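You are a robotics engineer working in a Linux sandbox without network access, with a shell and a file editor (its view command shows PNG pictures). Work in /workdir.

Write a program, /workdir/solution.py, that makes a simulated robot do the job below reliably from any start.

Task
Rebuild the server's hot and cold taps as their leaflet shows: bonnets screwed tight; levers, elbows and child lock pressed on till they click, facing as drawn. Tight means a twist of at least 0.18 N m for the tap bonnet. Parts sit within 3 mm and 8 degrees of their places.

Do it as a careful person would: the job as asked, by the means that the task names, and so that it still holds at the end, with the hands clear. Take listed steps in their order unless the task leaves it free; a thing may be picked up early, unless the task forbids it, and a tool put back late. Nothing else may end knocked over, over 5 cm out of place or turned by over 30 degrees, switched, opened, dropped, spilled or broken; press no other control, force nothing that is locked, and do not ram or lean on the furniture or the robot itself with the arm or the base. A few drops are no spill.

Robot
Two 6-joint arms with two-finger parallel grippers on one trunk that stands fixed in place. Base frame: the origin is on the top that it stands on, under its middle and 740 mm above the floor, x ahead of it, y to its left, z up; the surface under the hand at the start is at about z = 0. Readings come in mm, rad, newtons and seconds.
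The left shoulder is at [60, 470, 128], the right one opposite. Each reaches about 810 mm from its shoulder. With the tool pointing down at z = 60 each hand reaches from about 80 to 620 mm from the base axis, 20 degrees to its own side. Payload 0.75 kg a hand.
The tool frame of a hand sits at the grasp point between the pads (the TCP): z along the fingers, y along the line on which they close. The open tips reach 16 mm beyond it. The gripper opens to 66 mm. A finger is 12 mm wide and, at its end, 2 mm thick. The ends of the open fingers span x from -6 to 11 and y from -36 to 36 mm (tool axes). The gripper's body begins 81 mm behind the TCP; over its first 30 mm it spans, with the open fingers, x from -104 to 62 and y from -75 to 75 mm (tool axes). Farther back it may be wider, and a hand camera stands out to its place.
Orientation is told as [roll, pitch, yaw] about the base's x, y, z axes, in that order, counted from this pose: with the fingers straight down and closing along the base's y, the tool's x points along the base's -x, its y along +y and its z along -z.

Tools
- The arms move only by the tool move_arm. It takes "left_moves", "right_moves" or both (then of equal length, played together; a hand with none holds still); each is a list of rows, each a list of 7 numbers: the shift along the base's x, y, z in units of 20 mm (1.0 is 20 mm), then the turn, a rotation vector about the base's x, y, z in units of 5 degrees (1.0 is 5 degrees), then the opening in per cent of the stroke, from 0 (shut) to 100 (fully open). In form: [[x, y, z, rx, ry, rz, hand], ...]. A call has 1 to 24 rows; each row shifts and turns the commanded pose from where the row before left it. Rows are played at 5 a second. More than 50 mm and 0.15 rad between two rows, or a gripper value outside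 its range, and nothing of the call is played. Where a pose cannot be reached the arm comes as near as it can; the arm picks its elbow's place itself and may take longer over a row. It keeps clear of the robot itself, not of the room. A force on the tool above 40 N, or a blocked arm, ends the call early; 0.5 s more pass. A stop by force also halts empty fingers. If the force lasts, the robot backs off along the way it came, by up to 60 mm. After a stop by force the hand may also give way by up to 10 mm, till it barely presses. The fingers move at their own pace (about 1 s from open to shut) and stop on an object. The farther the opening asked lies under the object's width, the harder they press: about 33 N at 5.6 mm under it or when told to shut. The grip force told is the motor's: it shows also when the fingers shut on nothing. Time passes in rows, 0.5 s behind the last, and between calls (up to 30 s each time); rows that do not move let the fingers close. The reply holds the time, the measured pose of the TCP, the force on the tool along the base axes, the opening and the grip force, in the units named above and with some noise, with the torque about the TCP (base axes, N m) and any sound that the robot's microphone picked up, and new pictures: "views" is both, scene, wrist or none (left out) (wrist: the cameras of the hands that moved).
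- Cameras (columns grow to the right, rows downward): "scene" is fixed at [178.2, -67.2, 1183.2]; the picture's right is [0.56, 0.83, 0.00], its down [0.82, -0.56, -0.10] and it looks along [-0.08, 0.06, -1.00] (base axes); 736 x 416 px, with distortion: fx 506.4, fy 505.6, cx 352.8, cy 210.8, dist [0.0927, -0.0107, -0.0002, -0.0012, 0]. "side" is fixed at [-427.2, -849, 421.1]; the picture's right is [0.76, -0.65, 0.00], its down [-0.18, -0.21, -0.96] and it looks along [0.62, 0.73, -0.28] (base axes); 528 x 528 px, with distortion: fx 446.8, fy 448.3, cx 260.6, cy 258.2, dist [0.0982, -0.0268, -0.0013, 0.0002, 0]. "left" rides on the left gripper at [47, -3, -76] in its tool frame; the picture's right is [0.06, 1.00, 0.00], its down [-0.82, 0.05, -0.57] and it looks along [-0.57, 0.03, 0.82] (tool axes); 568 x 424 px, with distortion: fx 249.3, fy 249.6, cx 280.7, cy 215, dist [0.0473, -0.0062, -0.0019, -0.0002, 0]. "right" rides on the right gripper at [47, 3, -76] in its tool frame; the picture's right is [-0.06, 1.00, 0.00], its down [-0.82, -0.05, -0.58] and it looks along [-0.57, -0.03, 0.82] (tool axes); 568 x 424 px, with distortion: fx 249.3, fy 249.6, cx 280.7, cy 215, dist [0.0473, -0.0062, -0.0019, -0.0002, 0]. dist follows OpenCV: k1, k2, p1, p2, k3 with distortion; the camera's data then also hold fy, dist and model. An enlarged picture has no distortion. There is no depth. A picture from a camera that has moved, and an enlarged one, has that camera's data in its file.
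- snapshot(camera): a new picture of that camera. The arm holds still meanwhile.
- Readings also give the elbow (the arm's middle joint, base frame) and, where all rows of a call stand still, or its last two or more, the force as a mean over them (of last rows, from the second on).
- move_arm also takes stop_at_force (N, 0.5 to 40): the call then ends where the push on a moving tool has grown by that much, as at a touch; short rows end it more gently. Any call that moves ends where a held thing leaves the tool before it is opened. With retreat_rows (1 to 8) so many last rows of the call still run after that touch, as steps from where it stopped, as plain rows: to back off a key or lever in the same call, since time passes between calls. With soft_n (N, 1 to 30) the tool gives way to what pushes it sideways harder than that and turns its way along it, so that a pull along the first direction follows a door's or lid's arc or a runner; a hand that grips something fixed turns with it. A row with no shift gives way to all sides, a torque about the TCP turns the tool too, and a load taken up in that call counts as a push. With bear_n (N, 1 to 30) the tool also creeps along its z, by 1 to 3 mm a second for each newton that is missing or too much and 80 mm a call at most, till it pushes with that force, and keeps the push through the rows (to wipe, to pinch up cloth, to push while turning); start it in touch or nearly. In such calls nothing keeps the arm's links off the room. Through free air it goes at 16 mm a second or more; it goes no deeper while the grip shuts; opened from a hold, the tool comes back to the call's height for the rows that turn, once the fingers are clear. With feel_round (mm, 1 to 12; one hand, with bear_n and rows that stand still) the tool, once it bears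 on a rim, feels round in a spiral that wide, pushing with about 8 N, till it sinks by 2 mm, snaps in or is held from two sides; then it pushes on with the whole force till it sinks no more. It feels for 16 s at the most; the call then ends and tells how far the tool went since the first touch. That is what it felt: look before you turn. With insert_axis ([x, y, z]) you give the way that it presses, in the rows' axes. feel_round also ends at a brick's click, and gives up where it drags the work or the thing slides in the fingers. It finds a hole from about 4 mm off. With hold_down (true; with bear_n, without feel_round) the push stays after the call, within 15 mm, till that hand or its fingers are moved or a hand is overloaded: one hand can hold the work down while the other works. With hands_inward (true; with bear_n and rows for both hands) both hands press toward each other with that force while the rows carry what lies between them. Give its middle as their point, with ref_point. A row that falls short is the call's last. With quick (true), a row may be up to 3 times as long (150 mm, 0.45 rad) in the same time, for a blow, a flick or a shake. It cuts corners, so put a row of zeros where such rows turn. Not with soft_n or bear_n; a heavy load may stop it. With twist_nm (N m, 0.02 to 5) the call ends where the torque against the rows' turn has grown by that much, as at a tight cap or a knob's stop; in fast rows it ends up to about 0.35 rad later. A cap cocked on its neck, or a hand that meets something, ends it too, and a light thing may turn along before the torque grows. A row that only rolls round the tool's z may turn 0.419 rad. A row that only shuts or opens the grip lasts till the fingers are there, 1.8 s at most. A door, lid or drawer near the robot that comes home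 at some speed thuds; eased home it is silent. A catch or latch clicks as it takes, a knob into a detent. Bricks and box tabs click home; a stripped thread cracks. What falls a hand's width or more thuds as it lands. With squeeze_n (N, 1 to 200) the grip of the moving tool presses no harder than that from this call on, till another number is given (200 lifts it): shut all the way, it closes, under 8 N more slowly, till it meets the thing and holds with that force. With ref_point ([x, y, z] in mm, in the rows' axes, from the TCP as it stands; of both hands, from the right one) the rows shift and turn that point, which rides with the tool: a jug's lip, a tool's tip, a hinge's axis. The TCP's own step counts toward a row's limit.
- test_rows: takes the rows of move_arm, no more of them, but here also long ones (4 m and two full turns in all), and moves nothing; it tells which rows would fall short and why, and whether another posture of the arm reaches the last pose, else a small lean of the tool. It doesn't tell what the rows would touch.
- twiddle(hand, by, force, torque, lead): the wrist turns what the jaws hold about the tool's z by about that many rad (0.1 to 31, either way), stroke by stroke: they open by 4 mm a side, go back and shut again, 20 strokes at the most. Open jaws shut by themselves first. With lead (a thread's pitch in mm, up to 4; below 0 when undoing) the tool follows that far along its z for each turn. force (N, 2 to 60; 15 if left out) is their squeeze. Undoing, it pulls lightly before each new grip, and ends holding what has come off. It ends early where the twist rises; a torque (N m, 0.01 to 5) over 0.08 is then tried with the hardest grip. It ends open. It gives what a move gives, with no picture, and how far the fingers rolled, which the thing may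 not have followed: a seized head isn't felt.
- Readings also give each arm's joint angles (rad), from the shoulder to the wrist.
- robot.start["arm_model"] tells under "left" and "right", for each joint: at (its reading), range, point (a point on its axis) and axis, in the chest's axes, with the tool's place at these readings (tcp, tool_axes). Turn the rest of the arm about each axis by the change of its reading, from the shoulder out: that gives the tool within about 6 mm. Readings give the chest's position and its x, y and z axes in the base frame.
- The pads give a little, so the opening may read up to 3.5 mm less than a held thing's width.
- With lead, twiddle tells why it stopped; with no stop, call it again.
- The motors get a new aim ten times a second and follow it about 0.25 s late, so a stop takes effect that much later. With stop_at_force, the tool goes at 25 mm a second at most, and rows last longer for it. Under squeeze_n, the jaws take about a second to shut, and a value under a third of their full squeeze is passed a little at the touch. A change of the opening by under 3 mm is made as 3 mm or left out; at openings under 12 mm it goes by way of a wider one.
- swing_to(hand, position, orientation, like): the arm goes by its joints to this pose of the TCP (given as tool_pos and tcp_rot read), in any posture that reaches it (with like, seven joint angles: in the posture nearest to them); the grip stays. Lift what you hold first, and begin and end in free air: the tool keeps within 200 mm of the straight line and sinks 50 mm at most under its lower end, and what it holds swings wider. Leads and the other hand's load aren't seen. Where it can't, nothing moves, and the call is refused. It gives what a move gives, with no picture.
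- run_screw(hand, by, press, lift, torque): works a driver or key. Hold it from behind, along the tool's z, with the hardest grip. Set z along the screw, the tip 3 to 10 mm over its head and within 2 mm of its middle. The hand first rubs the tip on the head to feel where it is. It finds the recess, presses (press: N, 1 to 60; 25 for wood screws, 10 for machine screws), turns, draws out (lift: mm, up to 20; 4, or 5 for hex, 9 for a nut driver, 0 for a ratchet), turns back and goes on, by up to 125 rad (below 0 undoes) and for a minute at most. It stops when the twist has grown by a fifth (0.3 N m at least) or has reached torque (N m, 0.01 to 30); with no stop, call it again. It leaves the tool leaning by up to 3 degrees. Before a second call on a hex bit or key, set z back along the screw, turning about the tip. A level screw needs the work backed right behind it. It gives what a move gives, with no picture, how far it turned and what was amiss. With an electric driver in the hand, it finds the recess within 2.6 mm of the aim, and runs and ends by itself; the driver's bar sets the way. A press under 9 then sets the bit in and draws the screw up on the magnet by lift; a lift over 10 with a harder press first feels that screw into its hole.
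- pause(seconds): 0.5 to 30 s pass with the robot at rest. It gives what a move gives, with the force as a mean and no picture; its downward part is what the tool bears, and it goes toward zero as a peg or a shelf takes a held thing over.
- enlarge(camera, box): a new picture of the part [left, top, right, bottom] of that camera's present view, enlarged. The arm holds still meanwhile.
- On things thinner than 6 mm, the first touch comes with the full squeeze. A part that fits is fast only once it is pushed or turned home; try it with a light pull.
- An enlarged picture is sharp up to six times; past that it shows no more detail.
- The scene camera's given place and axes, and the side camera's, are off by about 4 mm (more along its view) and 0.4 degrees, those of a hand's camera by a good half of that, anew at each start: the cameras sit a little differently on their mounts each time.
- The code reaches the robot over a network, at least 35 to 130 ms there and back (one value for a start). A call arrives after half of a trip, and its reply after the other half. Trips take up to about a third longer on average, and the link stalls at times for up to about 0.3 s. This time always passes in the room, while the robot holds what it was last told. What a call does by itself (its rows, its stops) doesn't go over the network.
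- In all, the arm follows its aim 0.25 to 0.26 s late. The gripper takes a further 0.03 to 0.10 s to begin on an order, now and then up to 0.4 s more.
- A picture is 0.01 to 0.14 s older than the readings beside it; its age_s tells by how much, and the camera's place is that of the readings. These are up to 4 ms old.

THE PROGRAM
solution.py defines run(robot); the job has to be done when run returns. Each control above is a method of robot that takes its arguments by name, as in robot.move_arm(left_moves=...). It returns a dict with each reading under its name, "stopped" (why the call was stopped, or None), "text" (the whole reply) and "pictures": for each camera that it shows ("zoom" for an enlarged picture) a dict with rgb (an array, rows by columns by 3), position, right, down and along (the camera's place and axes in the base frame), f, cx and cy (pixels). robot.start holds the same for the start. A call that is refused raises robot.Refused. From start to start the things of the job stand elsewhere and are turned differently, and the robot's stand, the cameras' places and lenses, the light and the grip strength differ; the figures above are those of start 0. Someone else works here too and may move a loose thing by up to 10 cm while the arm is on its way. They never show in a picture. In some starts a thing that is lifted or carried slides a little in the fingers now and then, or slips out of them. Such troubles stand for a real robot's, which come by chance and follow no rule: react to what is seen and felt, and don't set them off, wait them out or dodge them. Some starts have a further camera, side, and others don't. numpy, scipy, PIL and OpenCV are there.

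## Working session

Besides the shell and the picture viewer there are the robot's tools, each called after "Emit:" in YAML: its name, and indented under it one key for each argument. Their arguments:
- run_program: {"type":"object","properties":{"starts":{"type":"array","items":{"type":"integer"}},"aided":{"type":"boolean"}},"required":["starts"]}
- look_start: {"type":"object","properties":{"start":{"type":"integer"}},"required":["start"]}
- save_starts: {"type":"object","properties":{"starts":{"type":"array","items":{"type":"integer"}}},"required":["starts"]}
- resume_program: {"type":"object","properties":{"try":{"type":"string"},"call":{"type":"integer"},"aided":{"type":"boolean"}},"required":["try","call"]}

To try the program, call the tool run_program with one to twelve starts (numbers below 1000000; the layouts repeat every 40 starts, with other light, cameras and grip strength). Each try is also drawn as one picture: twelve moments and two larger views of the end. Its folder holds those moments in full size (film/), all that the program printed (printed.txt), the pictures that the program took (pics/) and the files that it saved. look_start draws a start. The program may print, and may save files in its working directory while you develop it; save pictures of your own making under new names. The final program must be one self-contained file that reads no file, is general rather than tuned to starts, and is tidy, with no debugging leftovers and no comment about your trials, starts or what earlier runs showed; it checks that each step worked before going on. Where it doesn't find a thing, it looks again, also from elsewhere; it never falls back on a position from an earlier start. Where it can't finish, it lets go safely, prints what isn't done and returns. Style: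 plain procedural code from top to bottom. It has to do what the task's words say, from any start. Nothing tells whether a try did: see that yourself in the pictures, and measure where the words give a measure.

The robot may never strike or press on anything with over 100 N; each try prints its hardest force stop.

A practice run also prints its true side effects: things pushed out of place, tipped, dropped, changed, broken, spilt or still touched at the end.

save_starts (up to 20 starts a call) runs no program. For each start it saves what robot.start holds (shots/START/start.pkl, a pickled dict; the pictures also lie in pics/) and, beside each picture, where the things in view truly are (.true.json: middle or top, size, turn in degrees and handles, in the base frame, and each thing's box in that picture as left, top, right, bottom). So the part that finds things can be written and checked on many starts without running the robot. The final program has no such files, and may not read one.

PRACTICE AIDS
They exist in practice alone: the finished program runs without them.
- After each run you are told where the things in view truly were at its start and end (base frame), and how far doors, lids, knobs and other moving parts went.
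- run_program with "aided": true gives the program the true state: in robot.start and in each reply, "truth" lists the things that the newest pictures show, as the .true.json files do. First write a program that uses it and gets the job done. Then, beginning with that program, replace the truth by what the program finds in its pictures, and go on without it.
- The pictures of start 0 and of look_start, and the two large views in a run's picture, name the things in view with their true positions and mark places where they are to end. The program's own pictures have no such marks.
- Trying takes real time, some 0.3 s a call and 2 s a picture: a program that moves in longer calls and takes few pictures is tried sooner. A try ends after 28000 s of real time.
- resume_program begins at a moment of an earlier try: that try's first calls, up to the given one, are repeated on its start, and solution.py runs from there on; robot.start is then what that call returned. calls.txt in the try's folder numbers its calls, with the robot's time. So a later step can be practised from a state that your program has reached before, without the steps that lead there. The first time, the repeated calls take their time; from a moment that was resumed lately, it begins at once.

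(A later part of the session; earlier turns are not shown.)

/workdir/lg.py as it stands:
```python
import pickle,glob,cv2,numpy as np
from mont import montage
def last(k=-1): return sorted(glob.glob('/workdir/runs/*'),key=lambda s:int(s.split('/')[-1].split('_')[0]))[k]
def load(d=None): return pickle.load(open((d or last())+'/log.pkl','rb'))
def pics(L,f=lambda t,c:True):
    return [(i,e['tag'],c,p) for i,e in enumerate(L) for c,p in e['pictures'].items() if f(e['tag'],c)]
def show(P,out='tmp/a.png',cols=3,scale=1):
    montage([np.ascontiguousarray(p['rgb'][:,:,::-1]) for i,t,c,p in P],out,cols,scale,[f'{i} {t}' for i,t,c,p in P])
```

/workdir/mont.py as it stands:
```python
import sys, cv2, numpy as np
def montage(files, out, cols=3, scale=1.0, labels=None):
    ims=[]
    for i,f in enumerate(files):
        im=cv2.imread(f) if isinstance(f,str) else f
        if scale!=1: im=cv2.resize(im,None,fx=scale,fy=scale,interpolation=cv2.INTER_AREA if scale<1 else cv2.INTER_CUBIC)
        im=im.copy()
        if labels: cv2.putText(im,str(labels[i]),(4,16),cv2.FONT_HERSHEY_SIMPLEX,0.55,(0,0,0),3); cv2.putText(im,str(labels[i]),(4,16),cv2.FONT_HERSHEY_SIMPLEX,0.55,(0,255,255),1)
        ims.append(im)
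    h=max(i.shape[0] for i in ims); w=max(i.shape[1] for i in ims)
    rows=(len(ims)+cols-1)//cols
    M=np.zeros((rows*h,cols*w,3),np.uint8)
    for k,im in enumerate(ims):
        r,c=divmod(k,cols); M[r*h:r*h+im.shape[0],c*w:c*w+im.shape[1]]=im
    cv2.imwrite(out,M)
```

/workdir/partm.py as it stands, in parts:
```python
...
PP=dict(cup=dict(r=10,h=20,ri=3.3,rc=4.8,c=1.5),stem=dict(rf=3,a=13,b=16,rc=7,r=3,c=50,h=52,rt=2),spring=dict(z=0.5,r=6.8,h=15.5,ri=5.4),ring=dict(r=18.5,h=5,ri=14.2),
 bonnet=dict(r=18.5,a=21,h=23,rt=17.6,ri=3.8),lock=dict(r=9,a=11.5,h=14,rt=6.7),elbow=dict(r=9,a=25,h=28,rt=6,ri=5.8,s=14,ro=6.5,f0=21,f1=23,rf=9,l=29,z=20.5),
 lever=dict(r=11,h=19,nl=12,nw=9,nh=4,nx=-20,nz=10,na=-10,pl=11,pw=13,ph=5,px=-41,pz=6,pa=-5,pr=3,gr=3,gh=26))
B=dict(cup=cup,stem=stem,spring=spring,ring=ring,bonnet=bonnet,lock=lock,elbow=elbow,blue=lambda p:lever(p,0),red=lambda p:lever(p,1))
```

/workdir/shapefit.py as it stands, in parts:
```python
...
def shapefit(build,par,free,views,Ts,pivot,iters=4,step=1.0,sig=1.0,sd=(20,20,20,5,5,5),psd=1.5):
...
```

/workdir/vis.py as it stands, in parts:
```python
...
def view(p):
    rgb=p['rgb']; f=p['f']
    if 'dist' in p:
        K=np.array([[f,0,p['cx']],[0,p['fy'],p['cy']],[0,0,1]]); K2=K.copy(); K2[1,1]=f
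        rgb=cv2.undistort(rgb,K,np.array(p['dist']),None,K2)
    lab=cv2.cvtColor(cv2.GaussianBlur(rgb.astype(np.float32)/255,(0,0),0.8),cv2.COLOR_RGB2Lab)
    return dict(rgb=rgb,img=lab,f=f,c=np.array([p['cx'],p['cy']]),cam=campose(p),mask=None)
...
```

```bash
cd /workdir && cat vis.py fixm.py partm.py shapefit.py t11.py solution.py
```

```text
import numpy as np, cv2
from kin import *
def unit(v):
    v=np.asarray(v,float); return v/np.maximum(np.linalg.norm(v,axis=-1,keepdims=True),1e-12)
def app(T,P): return P@T[:3,:3].T+T[:3,3]
def frame(p=(0,0,0),r=(0,0,0)): return mk(rotv(np.radians(r)),p)
def lathe(outer,inner=(),rings=(),at=None,sides=True):
    return dict(kind='lathe',outer=np.array(outer,float),inner=np.array(inner,float),rings=rings,at=np.eye(4) if at is None else at,sides=sides)
def box(half,at,r=0.):
    return dict(kind='box',half=np.array(half,float),at=at,r=r)
def lines(pts,at=None):
    return dict(kind='lines',pts=np.array(pts,float),at=np.eye(4) if at is None else at)
def inside(s,P,m=0.15):
    Q=app(inv(s['at']),P)
    if s['kind']=='box':
        d=np.abs(Q)-(s['half']-s['r'])
        return np.linalg.norm(np.maximum(d,0),axis=-1)+np.minimum(d.max(-1),0)<s['r']-m
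    if s['kind']=='lathe':
        z=Q[...,2]; r=np.hypot(Q[...,0],Q[...,1]); o=s['outer']
        ok=(z>o[0,0]+m)&(z<o[-1,0]-m)&(r<np.minimum(np.interp(z-m,*o.T),np.interp(z+m,*o.T))-m)
        if len(s['inner']): ok&=r>np.interp(z,*s['inner'].T)+m
        return ok
    return np.zeros(P.shape[:-1],bool)
def seg(a,b,step):
    n=max(1,int(np.linalg.norm(b-a)/step)); t=(np.arange(n)+.5)[:,None]/n
    return a+(b-a)*t,np.tile(unit(b-a),(n,1))
def curves(s,eye,step):
    e=app(inv(s['at']),eye); out=[]
    if s['kind']=='lathe':
        for z,r in s['rings']:
            a=np.linspace(0,2*np.pi,max(10,int(2*np.pi*r/step)),endpoint=False); c,n=np.cos(a),np.sin(a)
            out.append((np.c_[r*c,r*n,z+0*a],np.c_[-n,c,0*a]))
        o=s['outer']
        for (z0,r0),(z1,r1) in zip(o,o[1:]):
            if z1-z0<1.2 or not s['sides']: continue
            k=(r0+(r1-r0)*(e[2]-z0)/(z1-z0))/max(np.hypot(e[0],e[1]),1e-6)
            if abs(k)<1:
                for a in np.arctan2(e[1],e[0])+np.arccos(k)*np.array([1,-1]):
                    d=np.array([np.cos(a),np.sin(a),0]); out.append(seg(d*r0+[0,0,z0],d*r1+[0,0,z1],step))
    elif s['kind']=='box':
        h=s['half']-s['r']; I=np.eye(3)
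        for i in range(3):
            j,k=(i+1)%3,(i+2)%3
            for a in (1,-1):
                for b in (1,-1):
                    c=a*h[j]*I[j]+b*h[k]*I[k]
                    if s['r']>0:
                        n=unit(np.cross(I[i],c-e)); n*=np.sign(n@(a*I[j]+b*I[k]))
                        if n[j]*a<0 or n[k]*b<0: continue
                        c=c+s['r']*n
                    out.append(seg(c-h[i]*I[i],c+h[i]*I[i],step))
    else:
        out=[seg(a,b,step) for a,b in zip(s['pts'],s['pts'][1:])]
    if not out: return np.zeros((0,3)),np.zeros((0,3))
    P,T=(np.vstack(x) for x in zip(*out))
    return app(s['at'],P),T@s['at'][:3,:3].T
MARCH=np.cumsum(0.4*1.07**np.arange(48))
def hidden(shape,P,eye):
    Q=P[:,None]+unit(eye-P)[:,None]*MARCH[:,None]
    hid=np.zeros(len(P),bool)
    for s in shape:
        if s['kind']!='lines': hid[~hid]=inside(s,Q[~hid]).any(1)
    return hid
def project(v,P): return P[...,:2]/np.maximum(P[...,2:],1e-3)*v['f']+v['c']
def contour(v,shape,T,step,ids=False):
    eye=inv(T)[:3,3]; cs=[curves(s,eye,step) for s in shape]
    P,D=(np.vstack(x) for x in zip(*cs)); I=np.concatenate([np.full(len(c[0]),i) for i,c in enumerate(cs)])
    Q=app(T,P); u=project(v,Q); h,w=v['img'].shape[:2]
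    ok=(Q[:,2]>20)&(u>4).all(1)&(u<[w-5,h-5]).all(1)
    if v.get('mask') is not None: ok[ok]=v['mask'][u[ok,1].astype(int),u[ok,0].astype(int)]==0
    ok[ok]=~hidden(shape,P[ok],eye)
    return (P[ok],D[ok],I[ok]) if ids else (P[ok],D[ok])
def normals(v,T,P,D):
    Q=app(T,P); u=project(v,Q); t=unit(project(v,Q+0.05*D@T[:3,:3].T)-u)
    return Q,u,np.c_[-t[:,1],t[:,0]]
def view(p):
    rgb=p['rgb']; f=p['f']
    if 'dist' in p:
        K=np.array([[f,0,p['cx']],[0,p['fy'],p['cy']],[0,0,1]]); K2=K.copy(); K2[1,1]=f
        rgb=cv2.undistort(rgb,K,np.array(p['dist']),None,K2)
    lab=cv2.cvtColor(cv2.GaussianBlur(rgb.astype(np.float32)/255,(0,0),0.8),cv2.COLOR_RGB2Lab)
    return dict(rgb=rgb,img=lab,f=f,c=np.array([p['cx'],p['cy']]),cam=campose(p),mask=None)
def edges(v,u,n,sig):
    st=max(0.5,sig/5); s=np.arange(-16,17)*st; t=np.c_[n[:,1],-n[:,0]]
    img=v['img'] if st<1.3 else cv2.GaussianBlur(v['img'],(0,0),0.6*st)
    prof=0
    for k in (-1.5,0,1.5):
        m=((u+k*t)[:,None]+s[:,None]*n[:,None]).astype(np.float32)
        prof=prof+cv2.remap(img,m[...,0],m[...,1],cv2.INTER_LINEAR,borderMode=cv2.BORDER_REPLICATE)/3
    g=np.linalg.norm(prof[:,2:]-prof[:,:-2],axis=2)/(2*min(st,1.3)); s=s[1:-1]
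    peak=(g[:,1:-1]>=g[:,2:])&(g[:,1:-1]>=g[:,:-2])
    sc=peak*np.minimum(g[:,1:-1],12)*np.exp(-0.5*(s[1:-1]/(1.5*sig))**2)
    k=sc.argmax(1)+1; i=np.arange(len(u)); a,b,c=g[i,k-1],g[i,k],g[i,k+1]
    d=s[k]+st*np.clip(0.5*(a-c)/np.minimum(a-2*b+c,-1e-6),-.5,.5)
    return d,(sc.max(1)>0)*b**2/(b**2+1.5**2)
def jac(v,T,P,Q,n,pivot):
    g=np.c_[n,-(n*Q[:,:2]).sum(1)/Q[:,2]]*(v['f']/Q[:,2:])@T[:3,:3]
    return np.c_[g,np.cross(P-pivot,g)]
def twist(x,pivot):
    R=rotv(x[3:]); return mk(R,x[:3]+pivot-R@pivot)
def fit(v,shape,T0,sd,pivot,sigs=(6,4,2.5,1.5,1,1),step=1.5,start=None):
    """sd: prior (mm x3, deg x3) in the shape's frame about pivot"""
    pivot=np.array(pivot,float); W=np.diag(1/np.r_[sd[:3],np.radians(sd[3:])]**2); T=T0 if start is None else start
    for i,sig in enumerate(sigs):
        if i%2==0 or i==len(sigs)-1: P,D=contour(v,shape,T,step)
        if len(P)<8: return T,0,np.eye(6)*1e3
        Q,u,n=normals(v,T,P,D); d,w=edges(v,u,n,sig); J=jac(v,T,P,Q,n,pivot)
        E=inv(T0)@T; x0=np.r_[app(E,pivot)-pivot,vrot(E[:3,:3])]; x=np.zeros(6)
        for k in range(6):
            r=d-J@x; ww=w/(1+(r/(sig*(1 if k<2 else 0.5)))**2)**2/(0.25*sig**2*8)
            H=J.T@(J*ww[:,None])+W; x=np.linalg.solve(H,J.T@(ww*d)-W@x0)
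        T=T@twist(x,pivot)
    r=d-J@x
    return T,float(np.mean(w*np.exp(-0.5*(r/1.0)**2))),np.linalg.inv(H)
def response(v,k):
    key=('resp',k)
    if key not in v:
        im=cv2.resize(v['img'],None,fx=1/k,fy=1/k,interpolation=cv2.INTER_AREA) if k>1 else v['img']
        gx,gy=cv2.Sobel(im,-1,1,0)/8,cv2.Sobel(im,-1,0,1)/8
        xx,xy,yy=(gx*gx).sum(2),(gx*gy).sum(2),(gy*gy).sum(2); m=xx+yy+1e-6; out=[]
        for a in np.arange(8)*np.pi/8:
            c,s=np.cos(a),np.sin(a); e=np.maximum(c*c*xx+2*c*s*xy+s*s*yy,0)
            r=(e/m)**4*e/(e+3.0**2)
            out.append(cv2.GaussianBlur(r,(0,0),0.9)-0.7*cv2.GaussianBlur(r,(0,0),5))
        v[key]=np.array(out)
    return v[key]
def search(v,shape,T,pivot,reach,k=2,step=3):
    """best shift of the outline within reach px; returns turned pose and score"""
    P,D=contour(v,shape,T,step)
    if len(P)<8: return T,0
    Q,u,n=normals(v,T,P,D); W=int(reach/k)+1
    R=np.pad(response(v,k),((0,0),(W,W),(W,W)))
    b=np.round(np.arctan2(n[:,1],n[:,0])/np.pi*8).astype(int)%8; p=np.round((u+.5)/k-.5).astype(int)
    S=sum(R[bi,y:y+2*W+1,x:x+2*W+1] for bi,(x,y) in zip(b,p))/len(P)
    y,x=np.unravel_index(S.argmax(),S.shape)
    c=app(T,np.array(pivot,float)); c2=np.r_[(project(v,c)+k*np.array([x-W,y-W])-v['c'])/v['f'],1]
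    return mk(rotv(np.cross(unit(c),unit(c2))),[0,0,0])@T,float(S.max())
def overlay(v,shape,T,step=1.5,im=None,col=(0,255,0),z=1):
    if im is None: im=cv2.resize(np.ascontiguousarray(v['rgb'][:,:,::-1]),None,fx=z,fy=z,interpolation=cv2.INTER_CUBIC)
    P,D=contour(v,shape,T,step)
    for x,y in (project(v,app(T,P))+.5)*z-.5: cv2.circle(im,(int(x*8),int(y*8)),6,col,-1,cv2.LINE_AA,3)
    return im
def dark_mask(v):
    L=v['img']; m=((L[...,0]<24)&(np.hypot(L[...,1],L[...,2])<11)).astype(np.uint8)
    m=cv2.morphologyEx(m,cv2.MORPH_OPEN,np.ones((5,5),np.uint8)); n,l=cv2.connectedComponents(m)
    keep=set(l[-2])|set(l[:,1])|set(l[:,-2]); keep.discard(0)
    v['mask']=cv2.dilate(np.isin(l,list(keep)).astype(np.uint8),np.ones((11,11),np.uint8))
from vis import *
PAR=dict(ty=48,rim=82,rb=10.5,rt=13.3,fl=65,rf=19,ft=3,rbody=15,px=62,pz=75,pr=5,mz=63,mx0=42,mx1=82,my=84,mr=3,plx0=-35,plx1=93,ply=115,plz=4,lx0=46.5,lx1=58.5,ly0=3.5,ly1=34.5,sx0=-25,sx1=83,sy=105,sr=5,sz=5,pipez=52,piper=7.5,c0=44,c1=34.5,c2=22.5,rs1=6.7,rs2=6.1,pc=2,prt=3.2)
def fixture(p=PAR):
    g=type('o',(),p); S=[]
    for s in (1,-1):
        S.append(lathe([(g.c2,g.rs2),(g.c1,g.rs1),(g.c0,g.rbody),(g.fl-g.ft-.01,g.rbody),(g.fl-g.ft,g.rf),(g.fl,g.rf),(g.fl+.01,g.rt),(g.rim,g.rt)],[(49.9,-1),(50,g.rb)],[(g.rim,g.rb),(g.fl,g.rf),(g.fl-g.ft,g.rf),(g.c2,g.rs2),(g.c0,g.rbody)],frame([0,s*g.ty,0])))
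        S.append(lathe([(g.mz,g.pr),(g.pz-g.pc,g.pr),(g.pz,g.prt)],(),[(g.mz+.01,g.pr),(g.pz-g.pc,g.pr),(g.pz,g.prt)],frame([g.px,s*g.ty,0])))
        S.append(lathe([(13,g.piper),(g.mx0,g.piper)],(),[(g.mx0-.01,g.piper)],frame([0,s*g.ty,g.pipez],[0,90,0])))
        S.append(lines([(g.lx0,s*g.ly0,g.mz),(g.lx1,s*g.ly0,g.mz),(g.lx1,s*g.ly1,g.mz),(g.lx0,s*g.ly1,g.mz),(g.lx0,s*g.ly0,g.mz)]))
        for x in (g.sx0,g.sx1): S.append(lathe([(g.plz,g.sr),(g.sz,g.sr)],(),[(g.sz,g.sr)],frame([x,s*g.sy,0])))
    S.append(box([(g.mx1-g.mx0)/2,g.my,(g.mz-g.plz)/2],frame([(g.mx1+g.mx0)/2,0,(g.mz+g.plz)/2]),g.mr))
    S.append(box([(g.plx1-g.plx0)/2,g.ply,g.plz/2],frame([(g.plx1+g.plx0)/2,0,g.plz/2]),0.5))
    return S
from vis import *
def O(p): return type('o',(),p)
def cup(p):
    g=O(p); return [lathe([(0,g.r),(g.h,g.r)],[(0,g.ri),(g.h-g.c,g.ri),(g.h,g.rc)],[(0,g.r),(g.h,g.r),(g.h,g.rc),(g.h-g.c,g.ri)])]
def stem(p):
    g=O(p); return [lathe([(0,g.rf),(g.a-.01,g.rf),(g.a,g.rc),(g.b,g.rc),(g.b+.01,g.r),(g.c,g.r),(g.h,g.rt)],(),[(0,g.rf),(g.a,g.rc),(g.b,g.rc),(g.h,g.rt)])]
def spring(p):
    g=O(p); return [lathe([(g.z,g.r),(g.h,g.r)],[(0,g.ri),(g.h,g.ri)],[(g.z,g.r),(g.h,g.r)])]
def ring(p):
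    g=O(p); return [lathe([(0,g.r),(g.h,g.r)],[(0,g.ri),(g.h,g.ri)],[(0,g.r),(g.h,g.r),(g.h,g.ri)])]
def bonnet(p):
    g=O(p); return [lathe([(0,g.r),(g.a,g.r),(g.h,g.rt)],[(0,g.ri),(g.h,g.ri)],[(0,g.r),(g.h,g.rt),(g.h,g.ri)])]
def lock(p):
    g=O(p); return [lathe([(0,g.r),(g.a,g.r),(g.h,g.rt)],(),[(0,g.r),(g.a,g.r),(g.h,g.rt)])]
def elbow(p):
    g=O(p); return [lathe([(0,g.r),(g.a,g.r),(g.h,g.rt)],[(0,g.ri),(14,g.ri),(14.1,-1)],[(0,g.r),(0,g.ri),(g.s,g.r),(g.h,g.rt)]),
      lathe([(7,g.ro),(g.f0-.01,g.ro),(g.f0,g.rf),(g.f1,g.rf),(g.f1+.01,g.ro),(g.l,g.ro)],(),[(g.f0,g.rf),(g.f1,g.rf),(g.l,g.ro)],frame([0,0,g.z],[0,90,0]))]
def lever(p,peg):
    g=O(p); S=[lathe([(0,g.r),(g.h,g.r)],(),[(0,g.r),(g.h,g.r)]),
      box([g.nl,g.nw,g.nh],frame([g.nx,0,g.nz],[0,g.na,0]),1.5),box([g.pl,g.pw,g.ph],frame([g.px,0,g.pz],[0,g.pa,0]),g.pr)]
    if peg: S.append(lathe([(g.h,g.gr),(g.gh-1.3,g.gr),(g.gh,g.gr-1)],(),[(g.gh,g.gr-1)]))
    return S
PP=dict(cup=dict(r=10,h=20,ri=3.3,rc=4.8,c=1.5),stem=dict(rf=3,a=13,b=16,rc=7,r=3,c=50,h=52,rt=2),spring=dict(z=0.5,r=6.8,h=15.5,ri=5.4),ring=dict(r=18.5,h=5,ri=14.2),
 bonnet=dict(r=18.5,a=21,h=23,rt=17.6,ri=3.8),lock=dict(r=9,a=11.5,h=14,rt=6.7),elbow=dict(r=9,a=25,h=28,rt=6,ri=5.8,s=14,ro=6.5,f0=21,f1=23,rf=9,l=29,z=20.5),
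 lever=dict(r=11,h=19,nl=12,nw=9,nh=4,nx=-20,nz=10,na=-10,pl=11,pw=13,ph=5,px=-41,pz=6,pa=-5,pr=3,gr=3,gh=26))
B=dict(cup=cup,stem=stem,spring=spring,ring=ring,bonnet=bonnet,lock=lock,elbow=elbow,blue=lambda p:lever(p,0),red=lambda p:lever(p,1))
from vis import *
def allcurves(shape,eye,step):
    cs=[curves(s,eye,step) for s in shape]
    return [np.vstack(x) for x in zip(*cs)]
def shapefit(build,par,free,views,Ts,pivot,iters=4,step=1.0,sig=1.0,sd=(20,20,20,5,5,5),psd=1.5):
    par=dict(par); p0=dict(par); pivot=np.array(pivot,float); Ts=list(Ts)
    for it in range(iters):
        S=build(par); SP=[build({**par,k:par[k]+1e-4}) for k in free]
        H=np.eye(len(free))/psd**2; b=np.array([p0[k]-par[k] for k in free])/psd**2; qs=[]
        for i,v in enumerate(views):
            T,q,_=fit(v,S,Ts[i],sd,pivot,(2.5*sig,1.5*sig,sig,sig),step); Ts[i]=T; qs.append(q)
            eye=inv(T)[:3,3]; st=step*1.00137; P,D=allcurves(S,eye,st)
            u=project(v,app(T,P)); h,w=v['img'].shape[:2]; ok=(u>4).all(1)&(u<[w-5,h-5]).all(1)&(app(T,P)[:,2]>20)
            if v.get('mask') is not None: ok[ok]=v['mask'][u[ok,1].astype(int),u[ok,0].astype(int)]==0
            ok[ok]=~hidden(S,P[ok],eye)
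            if ok.sum()<10: continue
            Q,u,n=normals(v,T,P[ok],D[ok]); sg=sig*(2 if it<iters/2 else 1.2); d,wt=edges(v,u,n,sg); J=jac(v,T,P[ok],Q,n,pivot)
            cols=[]
            for S2 in SP:
                P2,_=allcurves(S2,eye,st)
                cols.append(((P2[ok]-P[ok])/1e-4*J[:,:3]).sum(1) if len(P2)==len(P) else np.zeros(ok.sum()))
            B=np.array(cols).T; B[np.abs(B)>100]=0; ww=wt/(1+(d/sg)**2)**2/2
            A=J.T@(J*ww[:,None])+np.diag(1/np.r_[sd[:3],np.radians(sd[3:])]**2); C=B.T@(J*ww[:,None])
            H+=B.T@(B*ww[:,None])-C@np.linalg.solve(A,C.T); b+=B.T@(ww*d)-C@np.linalg.solve(A,J.T@(ww*d))
        x=np.linalg.solve(H,b)
        for k,dx in zip(free,x): par[k]+=1.3*dx
        print(it,'q',round(np.mean(qs),3),round(np.min(qs),3),flush=True)
    e=np.sqrt(np.diag(np.linalg.inv(H)))
    print(', '.join(f'{k}={par[k]:.2f}' +(f'(+-{s:.2f})' if s>0.1 else '') for k,s in zip(free,e)))
    return par,Ts
from partm import *
from lg import *
L=load('runs/005_start0')
def lie(p,yaw,up): return frame(p,[0,0,yaw])@frame([0,0,0],[90*up,0,0])@frame([-10,0,-14])
items=[('stem',15,[361,198,0]),('stem',18,[361,198,0]),('stem',1,[191,-127,0]),('spring',21,[339,261,0]),('spring',24,[339,261,0]),('cup',51,[96,118,0]),('cup',54,[96,118,0]),('cup',0,[100,-5,0]),('lock',57,[121,62,0]),('lock',60,[121,62,0]),('lock',5,[121,62,0]),('bonnet',74,[121,-113,0]),('bonnet',77,[121,-113,0]),('bonnet',2,[121,-113,0]),('ring',8,[232,350,18]),
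 ('elbow',27,[350,362,9]),('elbow',30,[350,362,9]),('elbow',33,[350,362,9]),('elbow',80,[22,-90,9]),('elbow',4,[22,-90,9]),('blue',42,[45,306,0]),('blue',45,[45,306,0]),('blue',9,[45,306,0]),('red',64,[6,-300,0]),('red',70,[6,-300,0]),('red',3,[6,-300,0])]
out=[];ims=[]
for n,i,p in items:
    v=view(L[i]['pictures']['zoom']); S=B[n](PP['lever' if n in('red','blue') else n]); C=inv(v['cam'])
    if n=='elbow': c=[lie(p,y,u) for y in range(0,360,8) for u in (1,-1)]
    elif n in('red','blue'): c=[frame(p,[0,0,y])@frame([20,0,0]) for y in range(0,360,8)]
    else: c=[frame(p)]
    r=[search(v,S,C@T,[0,0,10],70 if i>12 else 30,k=3 if i>12 else 1,step=2)+(C@T,) for T in c]; T1,s,T0=max(r,key=lambda x:x[1])
    T,q,_=fit(v,S,T0,[15,15,15,4,4,8] if i>12 else [4,4,4,.5,.5,8],[0,0,10],(8,6,4,2.5,1.5,1,1),start=T1,step=.8)
    W=v['cam']@T; print(n,i,round(s,2),round(q,2),W[:3,3],np.degrees(np.arccos(W[2,1 if n=='elbow' else 2])).round(1))
    out.append((n,i,T)); z=1 if i>12 else 2
    im=overlay(v,S,T,1.2,z=z); u=project(v,app(T,np.array([-15. if n in('red','blue') else 0,0,14])))*z
    x=int(np.clip(u[0]-135,0,im.shape[1]-270)); y=int(np.clip(u[1]-135,0,im.shape[0]-270)); ims.append(im[y:y+270,x:x+270])
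montage(ims,'tmp/a.png',7)
pickle.dump(out,open('tmp/parts.pkl','wb'))
import sys; sys.path.insert(0,'/workdir')
from dev import *
def run(robot):
    D=Dev(robot); rng=np.random.default_rng(int(abs(robot.start['left_tool_pos'][1])))
    H=('left','right')
    def both(paths,tag):
        n=max(len(p) for p in paths.values())
        paths={h:p+[p[-1]]*(n-len(p)) for h,p in paths.items()}
        r=robot.move_arm(**{h+'_moves':D.rows(h,paths[h]) for h in H})
        for h in H: D.cmd[h]=paths[h][-1]
        D.rec(r,tag)
        if r['stopped'] or 'out of reach' in r['text']:
            D.p(r['stopped'],extra(r))
            for h in H: D.swing(h,pose(D.r,h))
    try:
        D.via('left',tool([300,400,200]),220); D.via('right',tool([300,-400,200]),220)
        for (x,y,z,yaw,pi) in [(300,400,110,0,0),(250,330,110,-30,0),(200,200,140,-60,0),(210,130,150,-20,0),(330,200,150,-90,0),(480,380,130,0,0),(590,440,130,0,0),(440,470,130,0,-30),(250,150,170,-60,-35),(90,230,110,-80,0)]:
            T={h:tool([x,s*y,z],s*yaw,pi) for h,s in zip(H,(1,-1))}
            both({h:D.line(D.cmd[h],T[h]) for h in H},'far')
            q={h:D.arm[h].ik(T[h],joints(D.r,h)) for h in H}
            for rep in range(2):
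                sg={h:rng.choice([-1,1],6) for h in H}
                for d in (1,-1):
                    for k,amp in enumerate([np.array([14,45,30,14,16,14]),3,3,1.5]):
                        n=2 if k==0 else 1
                        P={}
                        for h in H:
                            dq=d*sg[h]*amp/1000; P[h]=[D.arm[h].fk(q[h]+dq*(i+1)/n) for i in range(n)]; q[h]=q[h]+dq
                        both(P,'s%d'%k)
    finally: D.save()
```

View /workdir/start0/pics/000_scene.png

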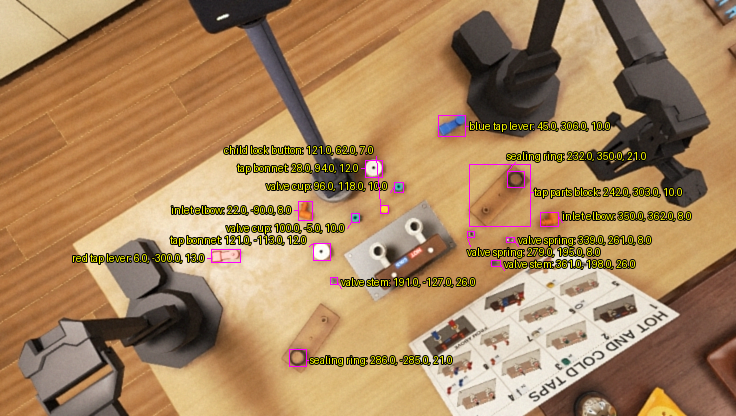

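```bash
cd /workdir && python -c "
from lg import *
L=load('runs/005_start0')
P=pics(L)
print([(i,t,c) for i,t,c,p in P])
show([p for p in P if p[0]<=13 and p[2]=='zoom'],'tmp/a.png',4,0.7)
print(L[0]['truth'])
" ; cat shots/0/pics/000_scene.true.json | head -50; ls runs
```

```text
[(0, 'side cup', 'zoom'), (1, 'side stem', 'zoom'), (2, 'side bonnet', 'zoom'), (3, 'side red', 'zoom'), (4, 'side elbow', 'zoom'), (5, 'side child', 'zoom'), (6, 'side ring', 'zoom'), (7, 'side spring', 'zoom'), (8, 'side elbow', 'zoom'), (9, 'side blue', 'zoom'), (10, 'side fix', 'zoom'), (11, 'side fix', 'zoom'), (12, 'scene fix', 'zoom'), (14, 'stem', 'left'), (15, 'stem', 'zoom'), (17, 'stem', 'left'), (18, 'stem', 'zoom'), (20, 'spring', 'left'), (21, 'spring', 'zoom'), (23, 'spring', 'left'), (24, 'spring', 'zoom'), (26, 'elbow', 'left'), (27, 'elbow', 'zoom'), (29, 'elbow', 'left'), (30, 'elbow', 'zoom'), (32, 'elbow', 'left'), (33, 'elbow', 'zoom'), (35, 'ring', 'left'), (36, 'ring', 'zoom'), (38, 'ring', 'left'), (39, 'ring', 'zoom'), (41, 'blue', 'left'), (42, 'blue', 'zoom'), (44, 'blue', 'left'), (45, 'blue', 'zoom'), (47, 'blue', 'left'), (48, 'blue', 'zoom'), (50, 'cup', 'left'), (51, 'cup', 'zoom'), (53, 'cup', 'left'), (54, 'cup', 'zoom'), (56, 'child', 'left'), (57, 'child', 'zoom'), (59, 'child', 'left'), (60, 'child', 'zoom'), (63, 'red', 'right'), (64, 'red', 'zoom'), (66, 'red', 'right'), (67, 'red', 'zoom'), (69, 'red', 'right'), (70, 'red', 'zoom'), (73, 'bonnet', 'right'), (74, 'bonnet', 'zoom'), (76, 'bonnet', 'right'), (77, 'bonnet', 'zoom'), (79, 'elbow', 'right'), (80, 'elbow', 'zoom'), (82, 'elbow', 'right'), (83, 'elbow', 'zoom'), (85, 'elbow', 'right'), (86, 'elbow', 'zoom'), (89, 'fix', 'left'), (90, 'fix', 'zoom'), (92, 'fix', 'left'), (93, 'fix', 'zoom'), (95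, 'fix', 'left'), (96, 'fix', 'zoom'), (98, 'fix', 'left'), (99, 'fix', 'zoom'), (101, 'fix', 'left'), (102, 'fix', 'zoom'), (104, 'fix', 'left'), (105, 'fix', 'zoom'), (107, 'fix', 'left'), (108, 'fix', 'zoom'), (110, 'fix', 'left'), (111, 'fix', 'zoom'), (113, 'fix', 'right'), (114, 'fix', 'zoom'), (116, 'fix', 'right'), (117, 'fix', 'zoom'), (119, 'fix', 'right'), (120, 'fix', 'zoom'), (122, 'fix', 'right'), (123, 'fix', 'zoom'), (125, 'fix', 'right'), (126, 'fix', 'zoom'), (128, 'fix', 'right'), (129, 'fix', 'zoom')]
[{'name': 'valve cup', 'centre': [96.0, 118.0, 10.0], 'size': [20.0, 20.0, 20.0], 'yaw': -171.0, 'tilt': 0, 'foot_top_z': [0.0, 20.0]}, {'name': 'valve stem', 'centre': [361.0, 198.0, 26.0], 'size': [14.0, 14.0, 52.0], 'yaw': 149.0, 'tilt': 0, 'foot_top_z': [0.0, 52.0]}, {'name': 'valve spring', 'centre': [339.0, 261.0, 8.0], 'size': [14.0, 14.0, 16.0], 'yaw': 134.0, 'tilt': 0, 'foot_top_z': [0.0, 16.0]}, {'name': 'sealing ring', 'centre': [232.0, 350.0, 21.0], 'size': [37.0, 37.0, 5.0], 'yaw': -78.0, 'tilt': 0, 'foot_top_z': [18.0, 23.0]}, {'name': 'valve cup', 'centre': [100.0, -5.0, 10.0], 'size': [20.0, 20.0, 20.0], 'yaw': 144.0, 'tilt': 0, 'foot_top_z': [0.0, 20.0]}, {'name': 'valve stem', 'centre': [191.0, -127.0, 26.0], 'size': [14.0, 14.0, 52.0], 'yaw': -122.0, 'tilt': 0, 'foot_top_z': [0.0, 52.0]}, {'name': 'valve spring', 'centre': [279.0, 195.0, 8.0], 'size': [14.0, 14.0, 16.0], 'yaw': -139.0, 'tilt': 0, 'foot_top_z': [0.0, 16.0]}, {'name': 'sealing ring', 'centre': [286.0, -285.0, 21.0], 'size': [37.0, 37.0, 5.0], 'yaw': -69.0, 'tilt': 0, 'foot_top_z': [18.0, 23.0]}, {'name': 'tap bonnet', 'centre': [28.0, 94.0, 12.0], 'size': [37.0, 37.0, 23.0], 'yaw': 93.0, 'tilt': 0, 'foot_top_z': [0.0, 23.0]}, {'name': 'red tap lever', 'centre': [6.0, -300.0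, 13.0], 'size': [26.0, 63.0, 26.0], 'yaw': -27.0, 'tilt': 0, 'foot_top_z': [0.0, 26.0]}, {'name': 'inlet elbow', 'centre': [350.0, 362.0, 8.0], 'size': [18.0, 38.0, 28.0], 'yaw': -113.0, 'tilt': 90, 'foot_top_z': [-3.0, 19.0]}, {'name': 'tap bonnet', 'centre': [121.0, -113.0, 12.0], 'size': [37.0, 37.0, 23.0], 'yaw': -75.0, 'tilt': 0, 'foot_top_z': [0.0, 23.0]}, {'name': 'blue tap lever', 'centre': [45.0, 306.0, 10.0], 'size': [26.0, 63.0, 19.0], 'yaw': -4.0, 'tilt': 0, 'foot_top_z': [0.0, 19.0]}, {'name': 'inlet elbow', 'centre': [22.0, -90.0, 8.0], 'size': [18.0, 38.0, 28.0], 'yaw': 131.0, 'tilt': 90, 'foot_top_z': [-3.0, 19.0]}, {'name': 'child lock button', 'centre': [121.0, 62.0, 7.0], 'size': [18.0, 18.0, 14.0], 'yaw': 55.0, 'tilt': 0, 'foot_top_z': [0.0, 14.0]}, {'name': 'tap parts block', 'centre': [242.0, 303.0, 10.0], 'size': [150.0, 56.0, 20.0], 'yaw': -78.0, 'tilt': 0, 'foot_top_z': [0.0, 21.0]}]
{"time_s": 0.0, "things": [{"name": "valve cup", "centre": [96.0, 118.0, 10.0], "size": [20.0, 20.0, 20.0], "yaw": -171.0, "tilt": 0, "foot_top_z": [0.0, 20.0], "box": [394, 182, 403, 192]}, {"name": "valve stem", "centre": [361.0, 198.0, 26.0], "size": [14.0, 14.0, 52.0], "yaw": 149.0, "tilt": 0, "foot_top_z": [0.0, 52.0], "box": [491, 260, 500, 266]}, {"name": "valve spring", "centre": [339.0, 261.0, 8.0], "size": [14.0, 14.0, 16.0], "yaw": 134.0, "tilt": 0, "foot_top_z": [0.0, 16.0], "box": [506, 237, 514, 242]}, {"name": "sealing ring", "centre": [232.0, 350.0, 21.0], "size": [37.0, 37.0, 5.0], "yaw": -78.0, "tilt": 0, "foot_top_z": [18.0, 23.0], "box": [507, 171, 524, 187]}, {"name": "valve cup", "centre": [100.0, -5.0, 10.0], "size": [20.0, 20.0, 20.0], "yaw": 144.0, "tilt": 0, "foot_top_z": [0.0, 20.0], "box": [351, 213, 359, 222]}, {"name": "valve stem", "centre":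 [191.0, -127.0, 26.0], "size": [14.0, 14.0, 52.0], "yaw": -122.0, "tilt": 0, "foot_top_z": [0.0, 52.0], "box": [330, 277, 337, 284]}, {"name": "valve spring", "centre": [279.0, 195.0, 8.0], "size": [14.0, 14.0, 16.0], "yaw": -139.0, "tilt": 0, "foot_top_z": [0.0, 16.0], "box": [467, 231, 474, 237]}, {"name": "sealing ring", "centre": [286.0, -285.0, 21.0], "size": [37.0, 37.0, 5.0], "yaw": -69.0, "tilt": 0, "foot_top_z": [18.0, 23.0], "box": [289, 349, 306, 366]}, {"name": "tap bonnet", "centre": [28.0, 94.0, 12.0], "size": [37.0, 37.0, 23.0], "yaw": 93.0, "tilt": 0, "foot_top_z": [0.0, 23.0], "box": [365, 160, 382, 177]}, {"name": "red tap lever", "centre": [6.0, -300.0, 13.0], "size": [26.0, 63.0, 26.0], "yaw": -27.0, "tilt": 0, "foot_top_z": [0.0, 26.0], "box": [211, 249, 240, 262]}, {"name": "inlet elbow", "centre": [350.0, 362.0, 8.0], "size": [18.0, 38.0, 28.0], "yaw": -113.0, "tilt": 90, "foot_top_z": [-3.0, 19.0], "box": [540, 212, 558, 226]}, {"name": "tap bonnet", "centre": [121.0, -113.0, 12.0], "size": [37.0, 37.0, 23.0], "yaw": -75.0, "tilt": 0, "foot_top_z": [0.0, 23.0], "box": [313, 243, 330, 260]}, {"name": "blue tap lever", "centre": [45.0, 306.0, 10.0], "size": [26.0, 63.0, 19.0], "yaw": -4.0, "tilt": 0, "foot_top_z": [0.0, 19.0], "box": [438, 115, 465, 136]}, {"name": "inlet elbow", "centre": [22.0, -90.0, 8.0], "size": [18.0, 38.0, 28.0], "yaw": 131.0, "tilt": 90, "foot_top_z": [-3.0, 19.0], "box": [298, 201, 312, 220]}, {"name": "child lock button", "centre": [121.0, 62.0, 7.0], "size": [18.0, 18.0, 14.0], "yaw": 55.0, "tilt": 0, "foot_top_z": [0.0, 14.0], "box": [380, 205, 388, 213]}, {"name": "tap parts block", "centre": [242.0, 303.0, 10.0], "size": [150.0, 56.0, 20.0], "yaw": -78.0, "tilt": 0, "foot_top_z": [0.0, 21.0], "box": [469, 164, 530, 226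]}]}003_start0
004_start0
005_start0
006_start0
006_start4
006_start7
007_start0
007_start4
```

```bash
cd /workdir && python -c "
from lg import *
L=load('runs/005_start0')
P=pics(L)
show([p for p in P if p[0] in (15,21,27,30,42,45,51,57,64,70,74,80,90,99,10,11) and p[2]=='zoom'],'tmp/a.png',4,0.8)
"; ls tmp pics runs/003_start0 runs/003_start0/pics runs/004_start0/pics
```

```text
pics:

runs/003_start0:
calls.txt
film
film.png
pics
printed.txt
solution.py

runs/003_start0/pics:
000_left.json
000_left.png
000_right.json
000_right.png
000_scene.json
000_scene.png
000_side.json
000_side.png
001_zoom.json
001_zoom.png
002_zoom.json
002_zoom.png
003_zoom.json
003_zoom.png
004_zoom.json
004_zoom.png
005_zoom.json
005_zoom.png
006_zoom.json
006_zoom.png
007_zoom.json
007_zoom.png
008_zoom.json
008_zoom.png

runs/004_start0/pics:
000_left.json
000_left.png
000_right.json
000_right.png
000_scene.json
000_scene.png
000_side.json
000_side.png
008_left.json
008_left.png
051_left.json
051_left.png
053_zoom.json
053_zoom.png
054_left.json
054_left.png
055_zoom.json
055_zoom.png

tmp:
a.png
b.png
c.png
fing.pkl
fix.pkl
m0.png
m1.png
m2.png
m3.png
parts.pkl
```

View /workdir/tmp/a.png

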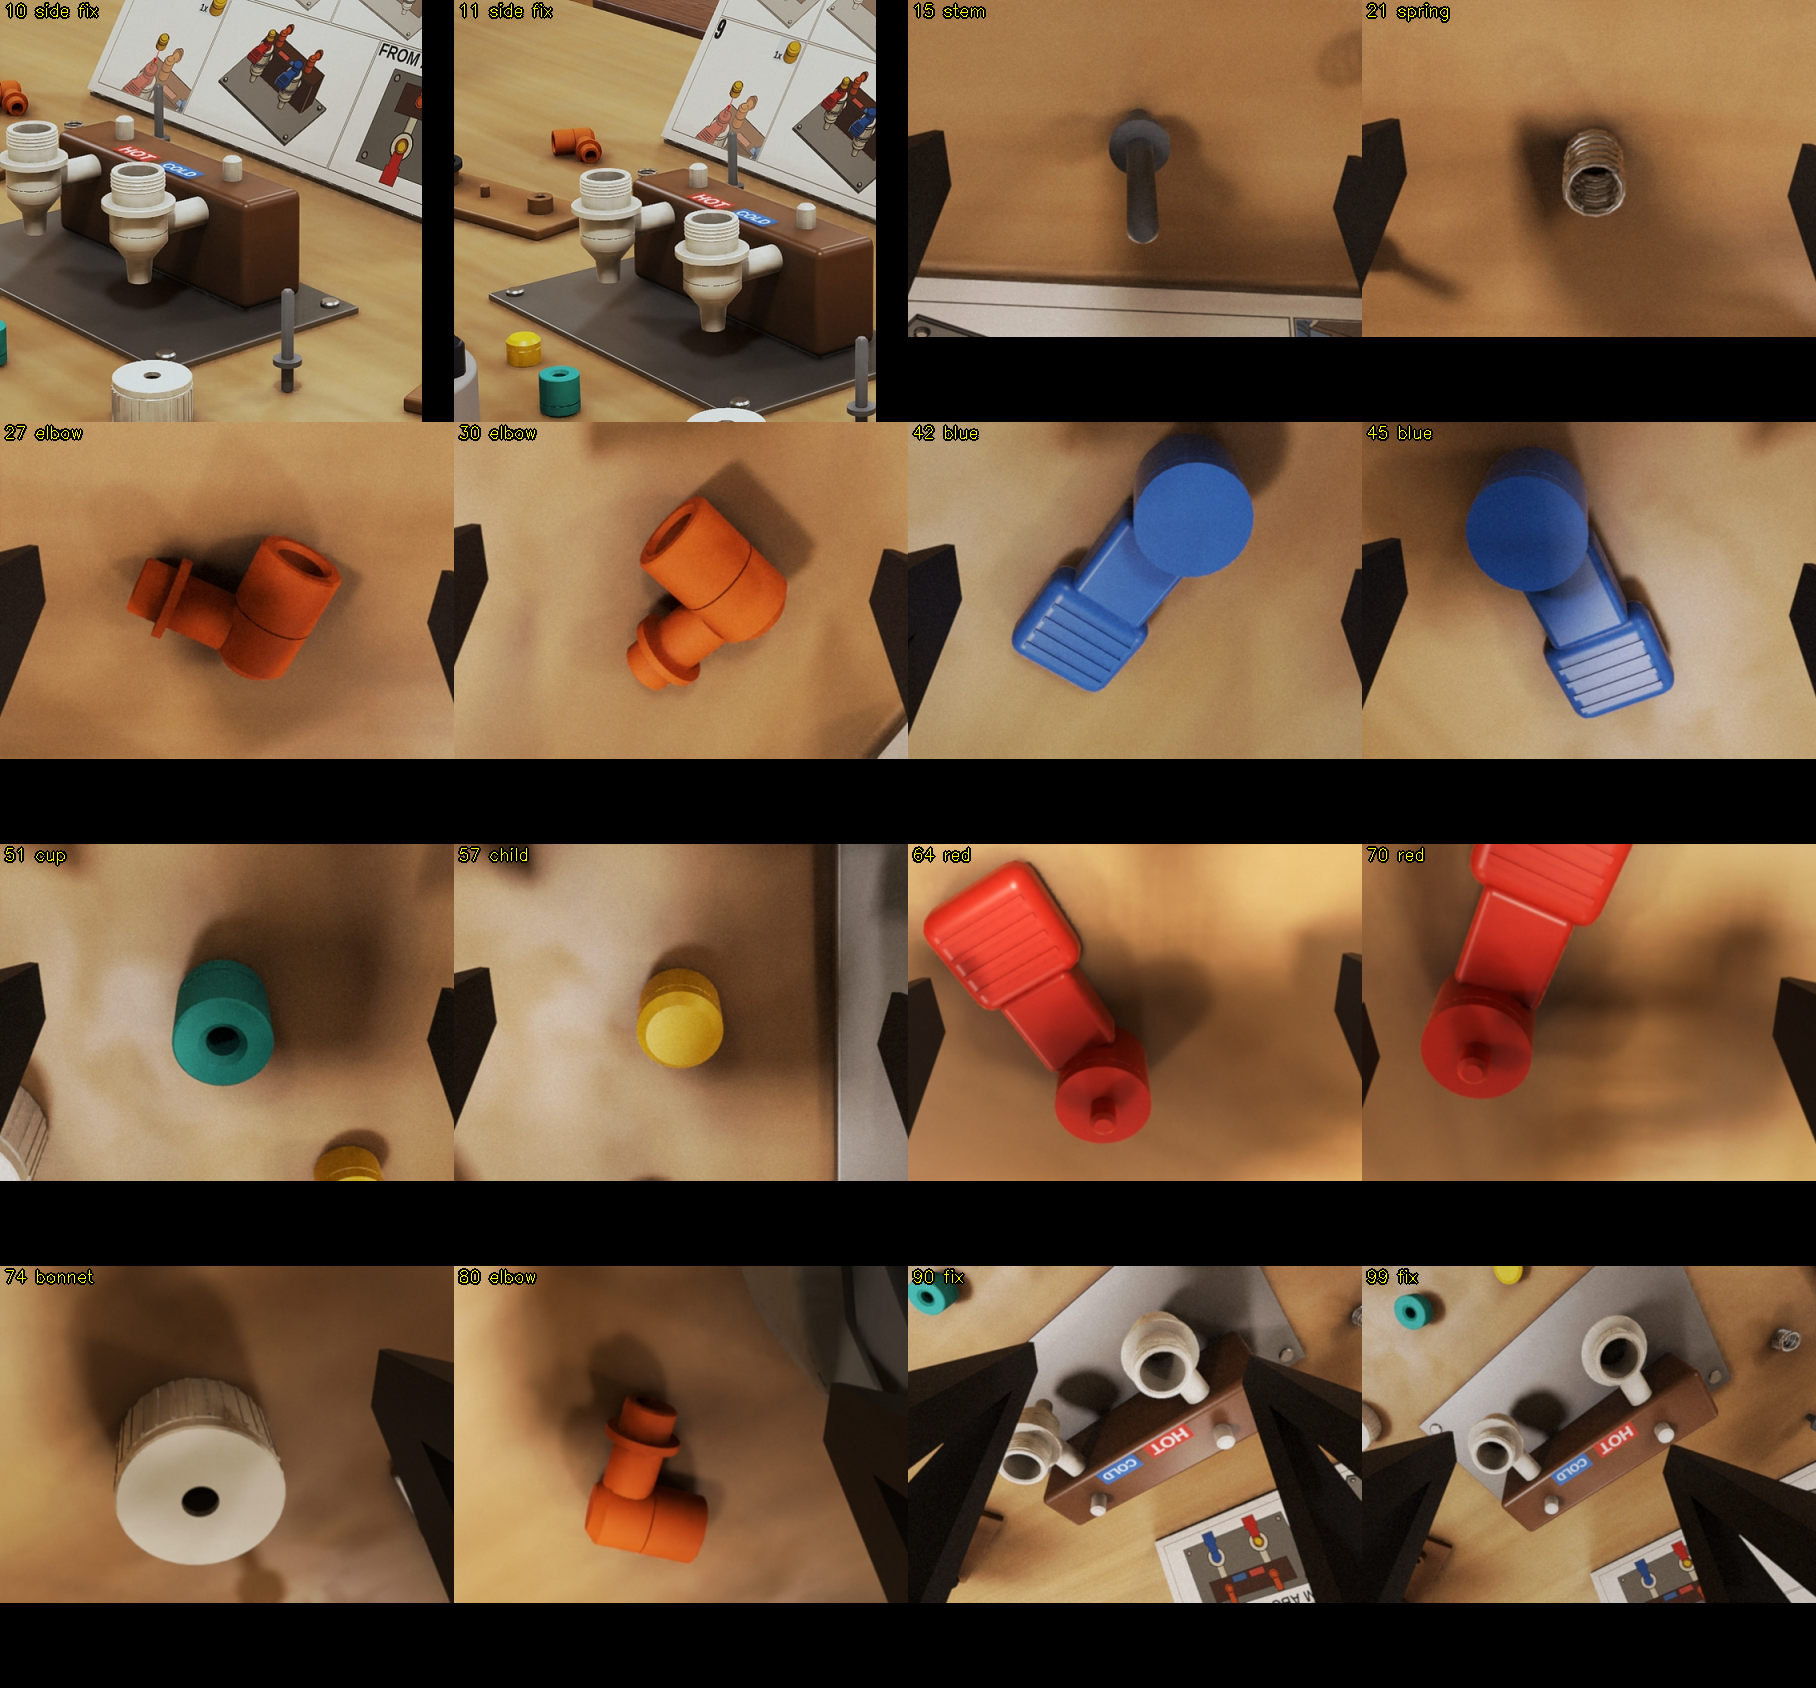

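```bash
cd /workdir && python -c "
from mont import montage
import cv2
montage([cv2.imread('runs/003_start0/pics/00%d_zoom.png'%i) for i in range(1,9)],'tmp/b.png',3,0.8)
"; cat runs/003_start0/solution.py
cat > t12.py <<'E'
from partm import *
from shapefit import shapefit
from lg import *
L=load('runs/005_start0'); F=pickle.load(open('tmp/parts.pkl','rb'))
free=dict(cup=['r','ri','rc','c'],stem=['rf','a','b','rc','r','c','rt'],bonnet=['a','h','rt','ri'],lock=['a','rt','h'],elbow=['a','rt','ri','s','ro','f0','f1','rf','l','z','h'],spring=['r','z','h'])
new={}
for n in free:
    it=[(i,T) for m,i,T in F if m==n and i>12]
    V=[view(L[i]['pictures']['zoom']) for i,T in it]
    print(n); new[n],Ts=shapefit(B[n],PP[n],free[n],V,[T for i,T in it],[0,0,10],iters=4,step=.6)
    for v,T in zip(V,Ts): print('   ',(v['cam']@T)[:3,3])
pickle.dump(new,open('tmp/pp.pkl','wb'))
E
python t12.py | grep -v '^[0-2] q'
```

```text
import numpy as np, pickle
def run(robot):
    print(robot.start.keys())
    print(robot.start.get('truth'))
    r=robot.enlarge(camera='side', box=[215,170,385,300])
    print(r['text']); print({k:(v if k!='rgb' else v.shape) for k,v in r['pictures']['zoom'].items()})
    r=robot.enlarge(camera='side', box=[235,180,310,240])
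    r=robot.enlarge(camera='side', box=[295,180,370,240])
    r=robot.enlarge(camera='side', box=[215,215,300,285])
    r=robot.enlarge(camera='side', box=[275,220,360,295])
    r=robot.enlarge(camera='side', box=[160,250,280,340])
    r=robot.enlarge(camera='scene', box=[400,240,690,416])
    r=robot.enlarge(camera='scene', box=[335,195,465,305])
cup
3 q 0.854 0.844
r=10.97(+-0.12), ri=3.59, rc=5.26, c=1.03
    [ 93.07 111.85  -8.68]
    [ 88.14 112.49  -8.33]
stem
3 q 0.801 0.772
rf=3.01(+-0.19), a=13.80(+-0.44), b=16.34(+-0.39), rc=6.99(+-0.21), r=2.95, c=50.18(+-0.26), rt=1.83
    [360.33 198.68   1.62]
    [360.96 196.07   1.86]
bonnet
3 q 0.779 0.767
a=20.88(+-1.50), h=22.43(+-0.14), rt=18.52, ri=4.01
    [ 126.65 -124.93    0.08]
    [ 127.15 -126.56    0.06]
lock
3 q 0.904 0.851
a=11.55(+-0.19), rt=7.00, h=13.58(+-0.21)
    [119.55  61.65   2.34]
    [118.45  61.16   2.2 ]
elbow
3 q 0.78 0.734
a=24.87(+-0.12), rt=5.79, ri=6.62, s=13.98, ro=6.22, f0=19.96, f1=22.14, rf=8.94, l=28.80, z=20.35, h=27.93
    [340.96 377.21   9.71]
    [341.59 374.56  10.21]
    [338.75 377.95   9.23]
    [  47.97 -100.      7.1 ]
spring
3 q 0.731 0.65
r=6.78(+-0.52), z=0.49(+-1.24), h=15.52(+-1.19)
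    [346.59 261.82 -11.52]
    [343.   255.27  -7.8 ]
```

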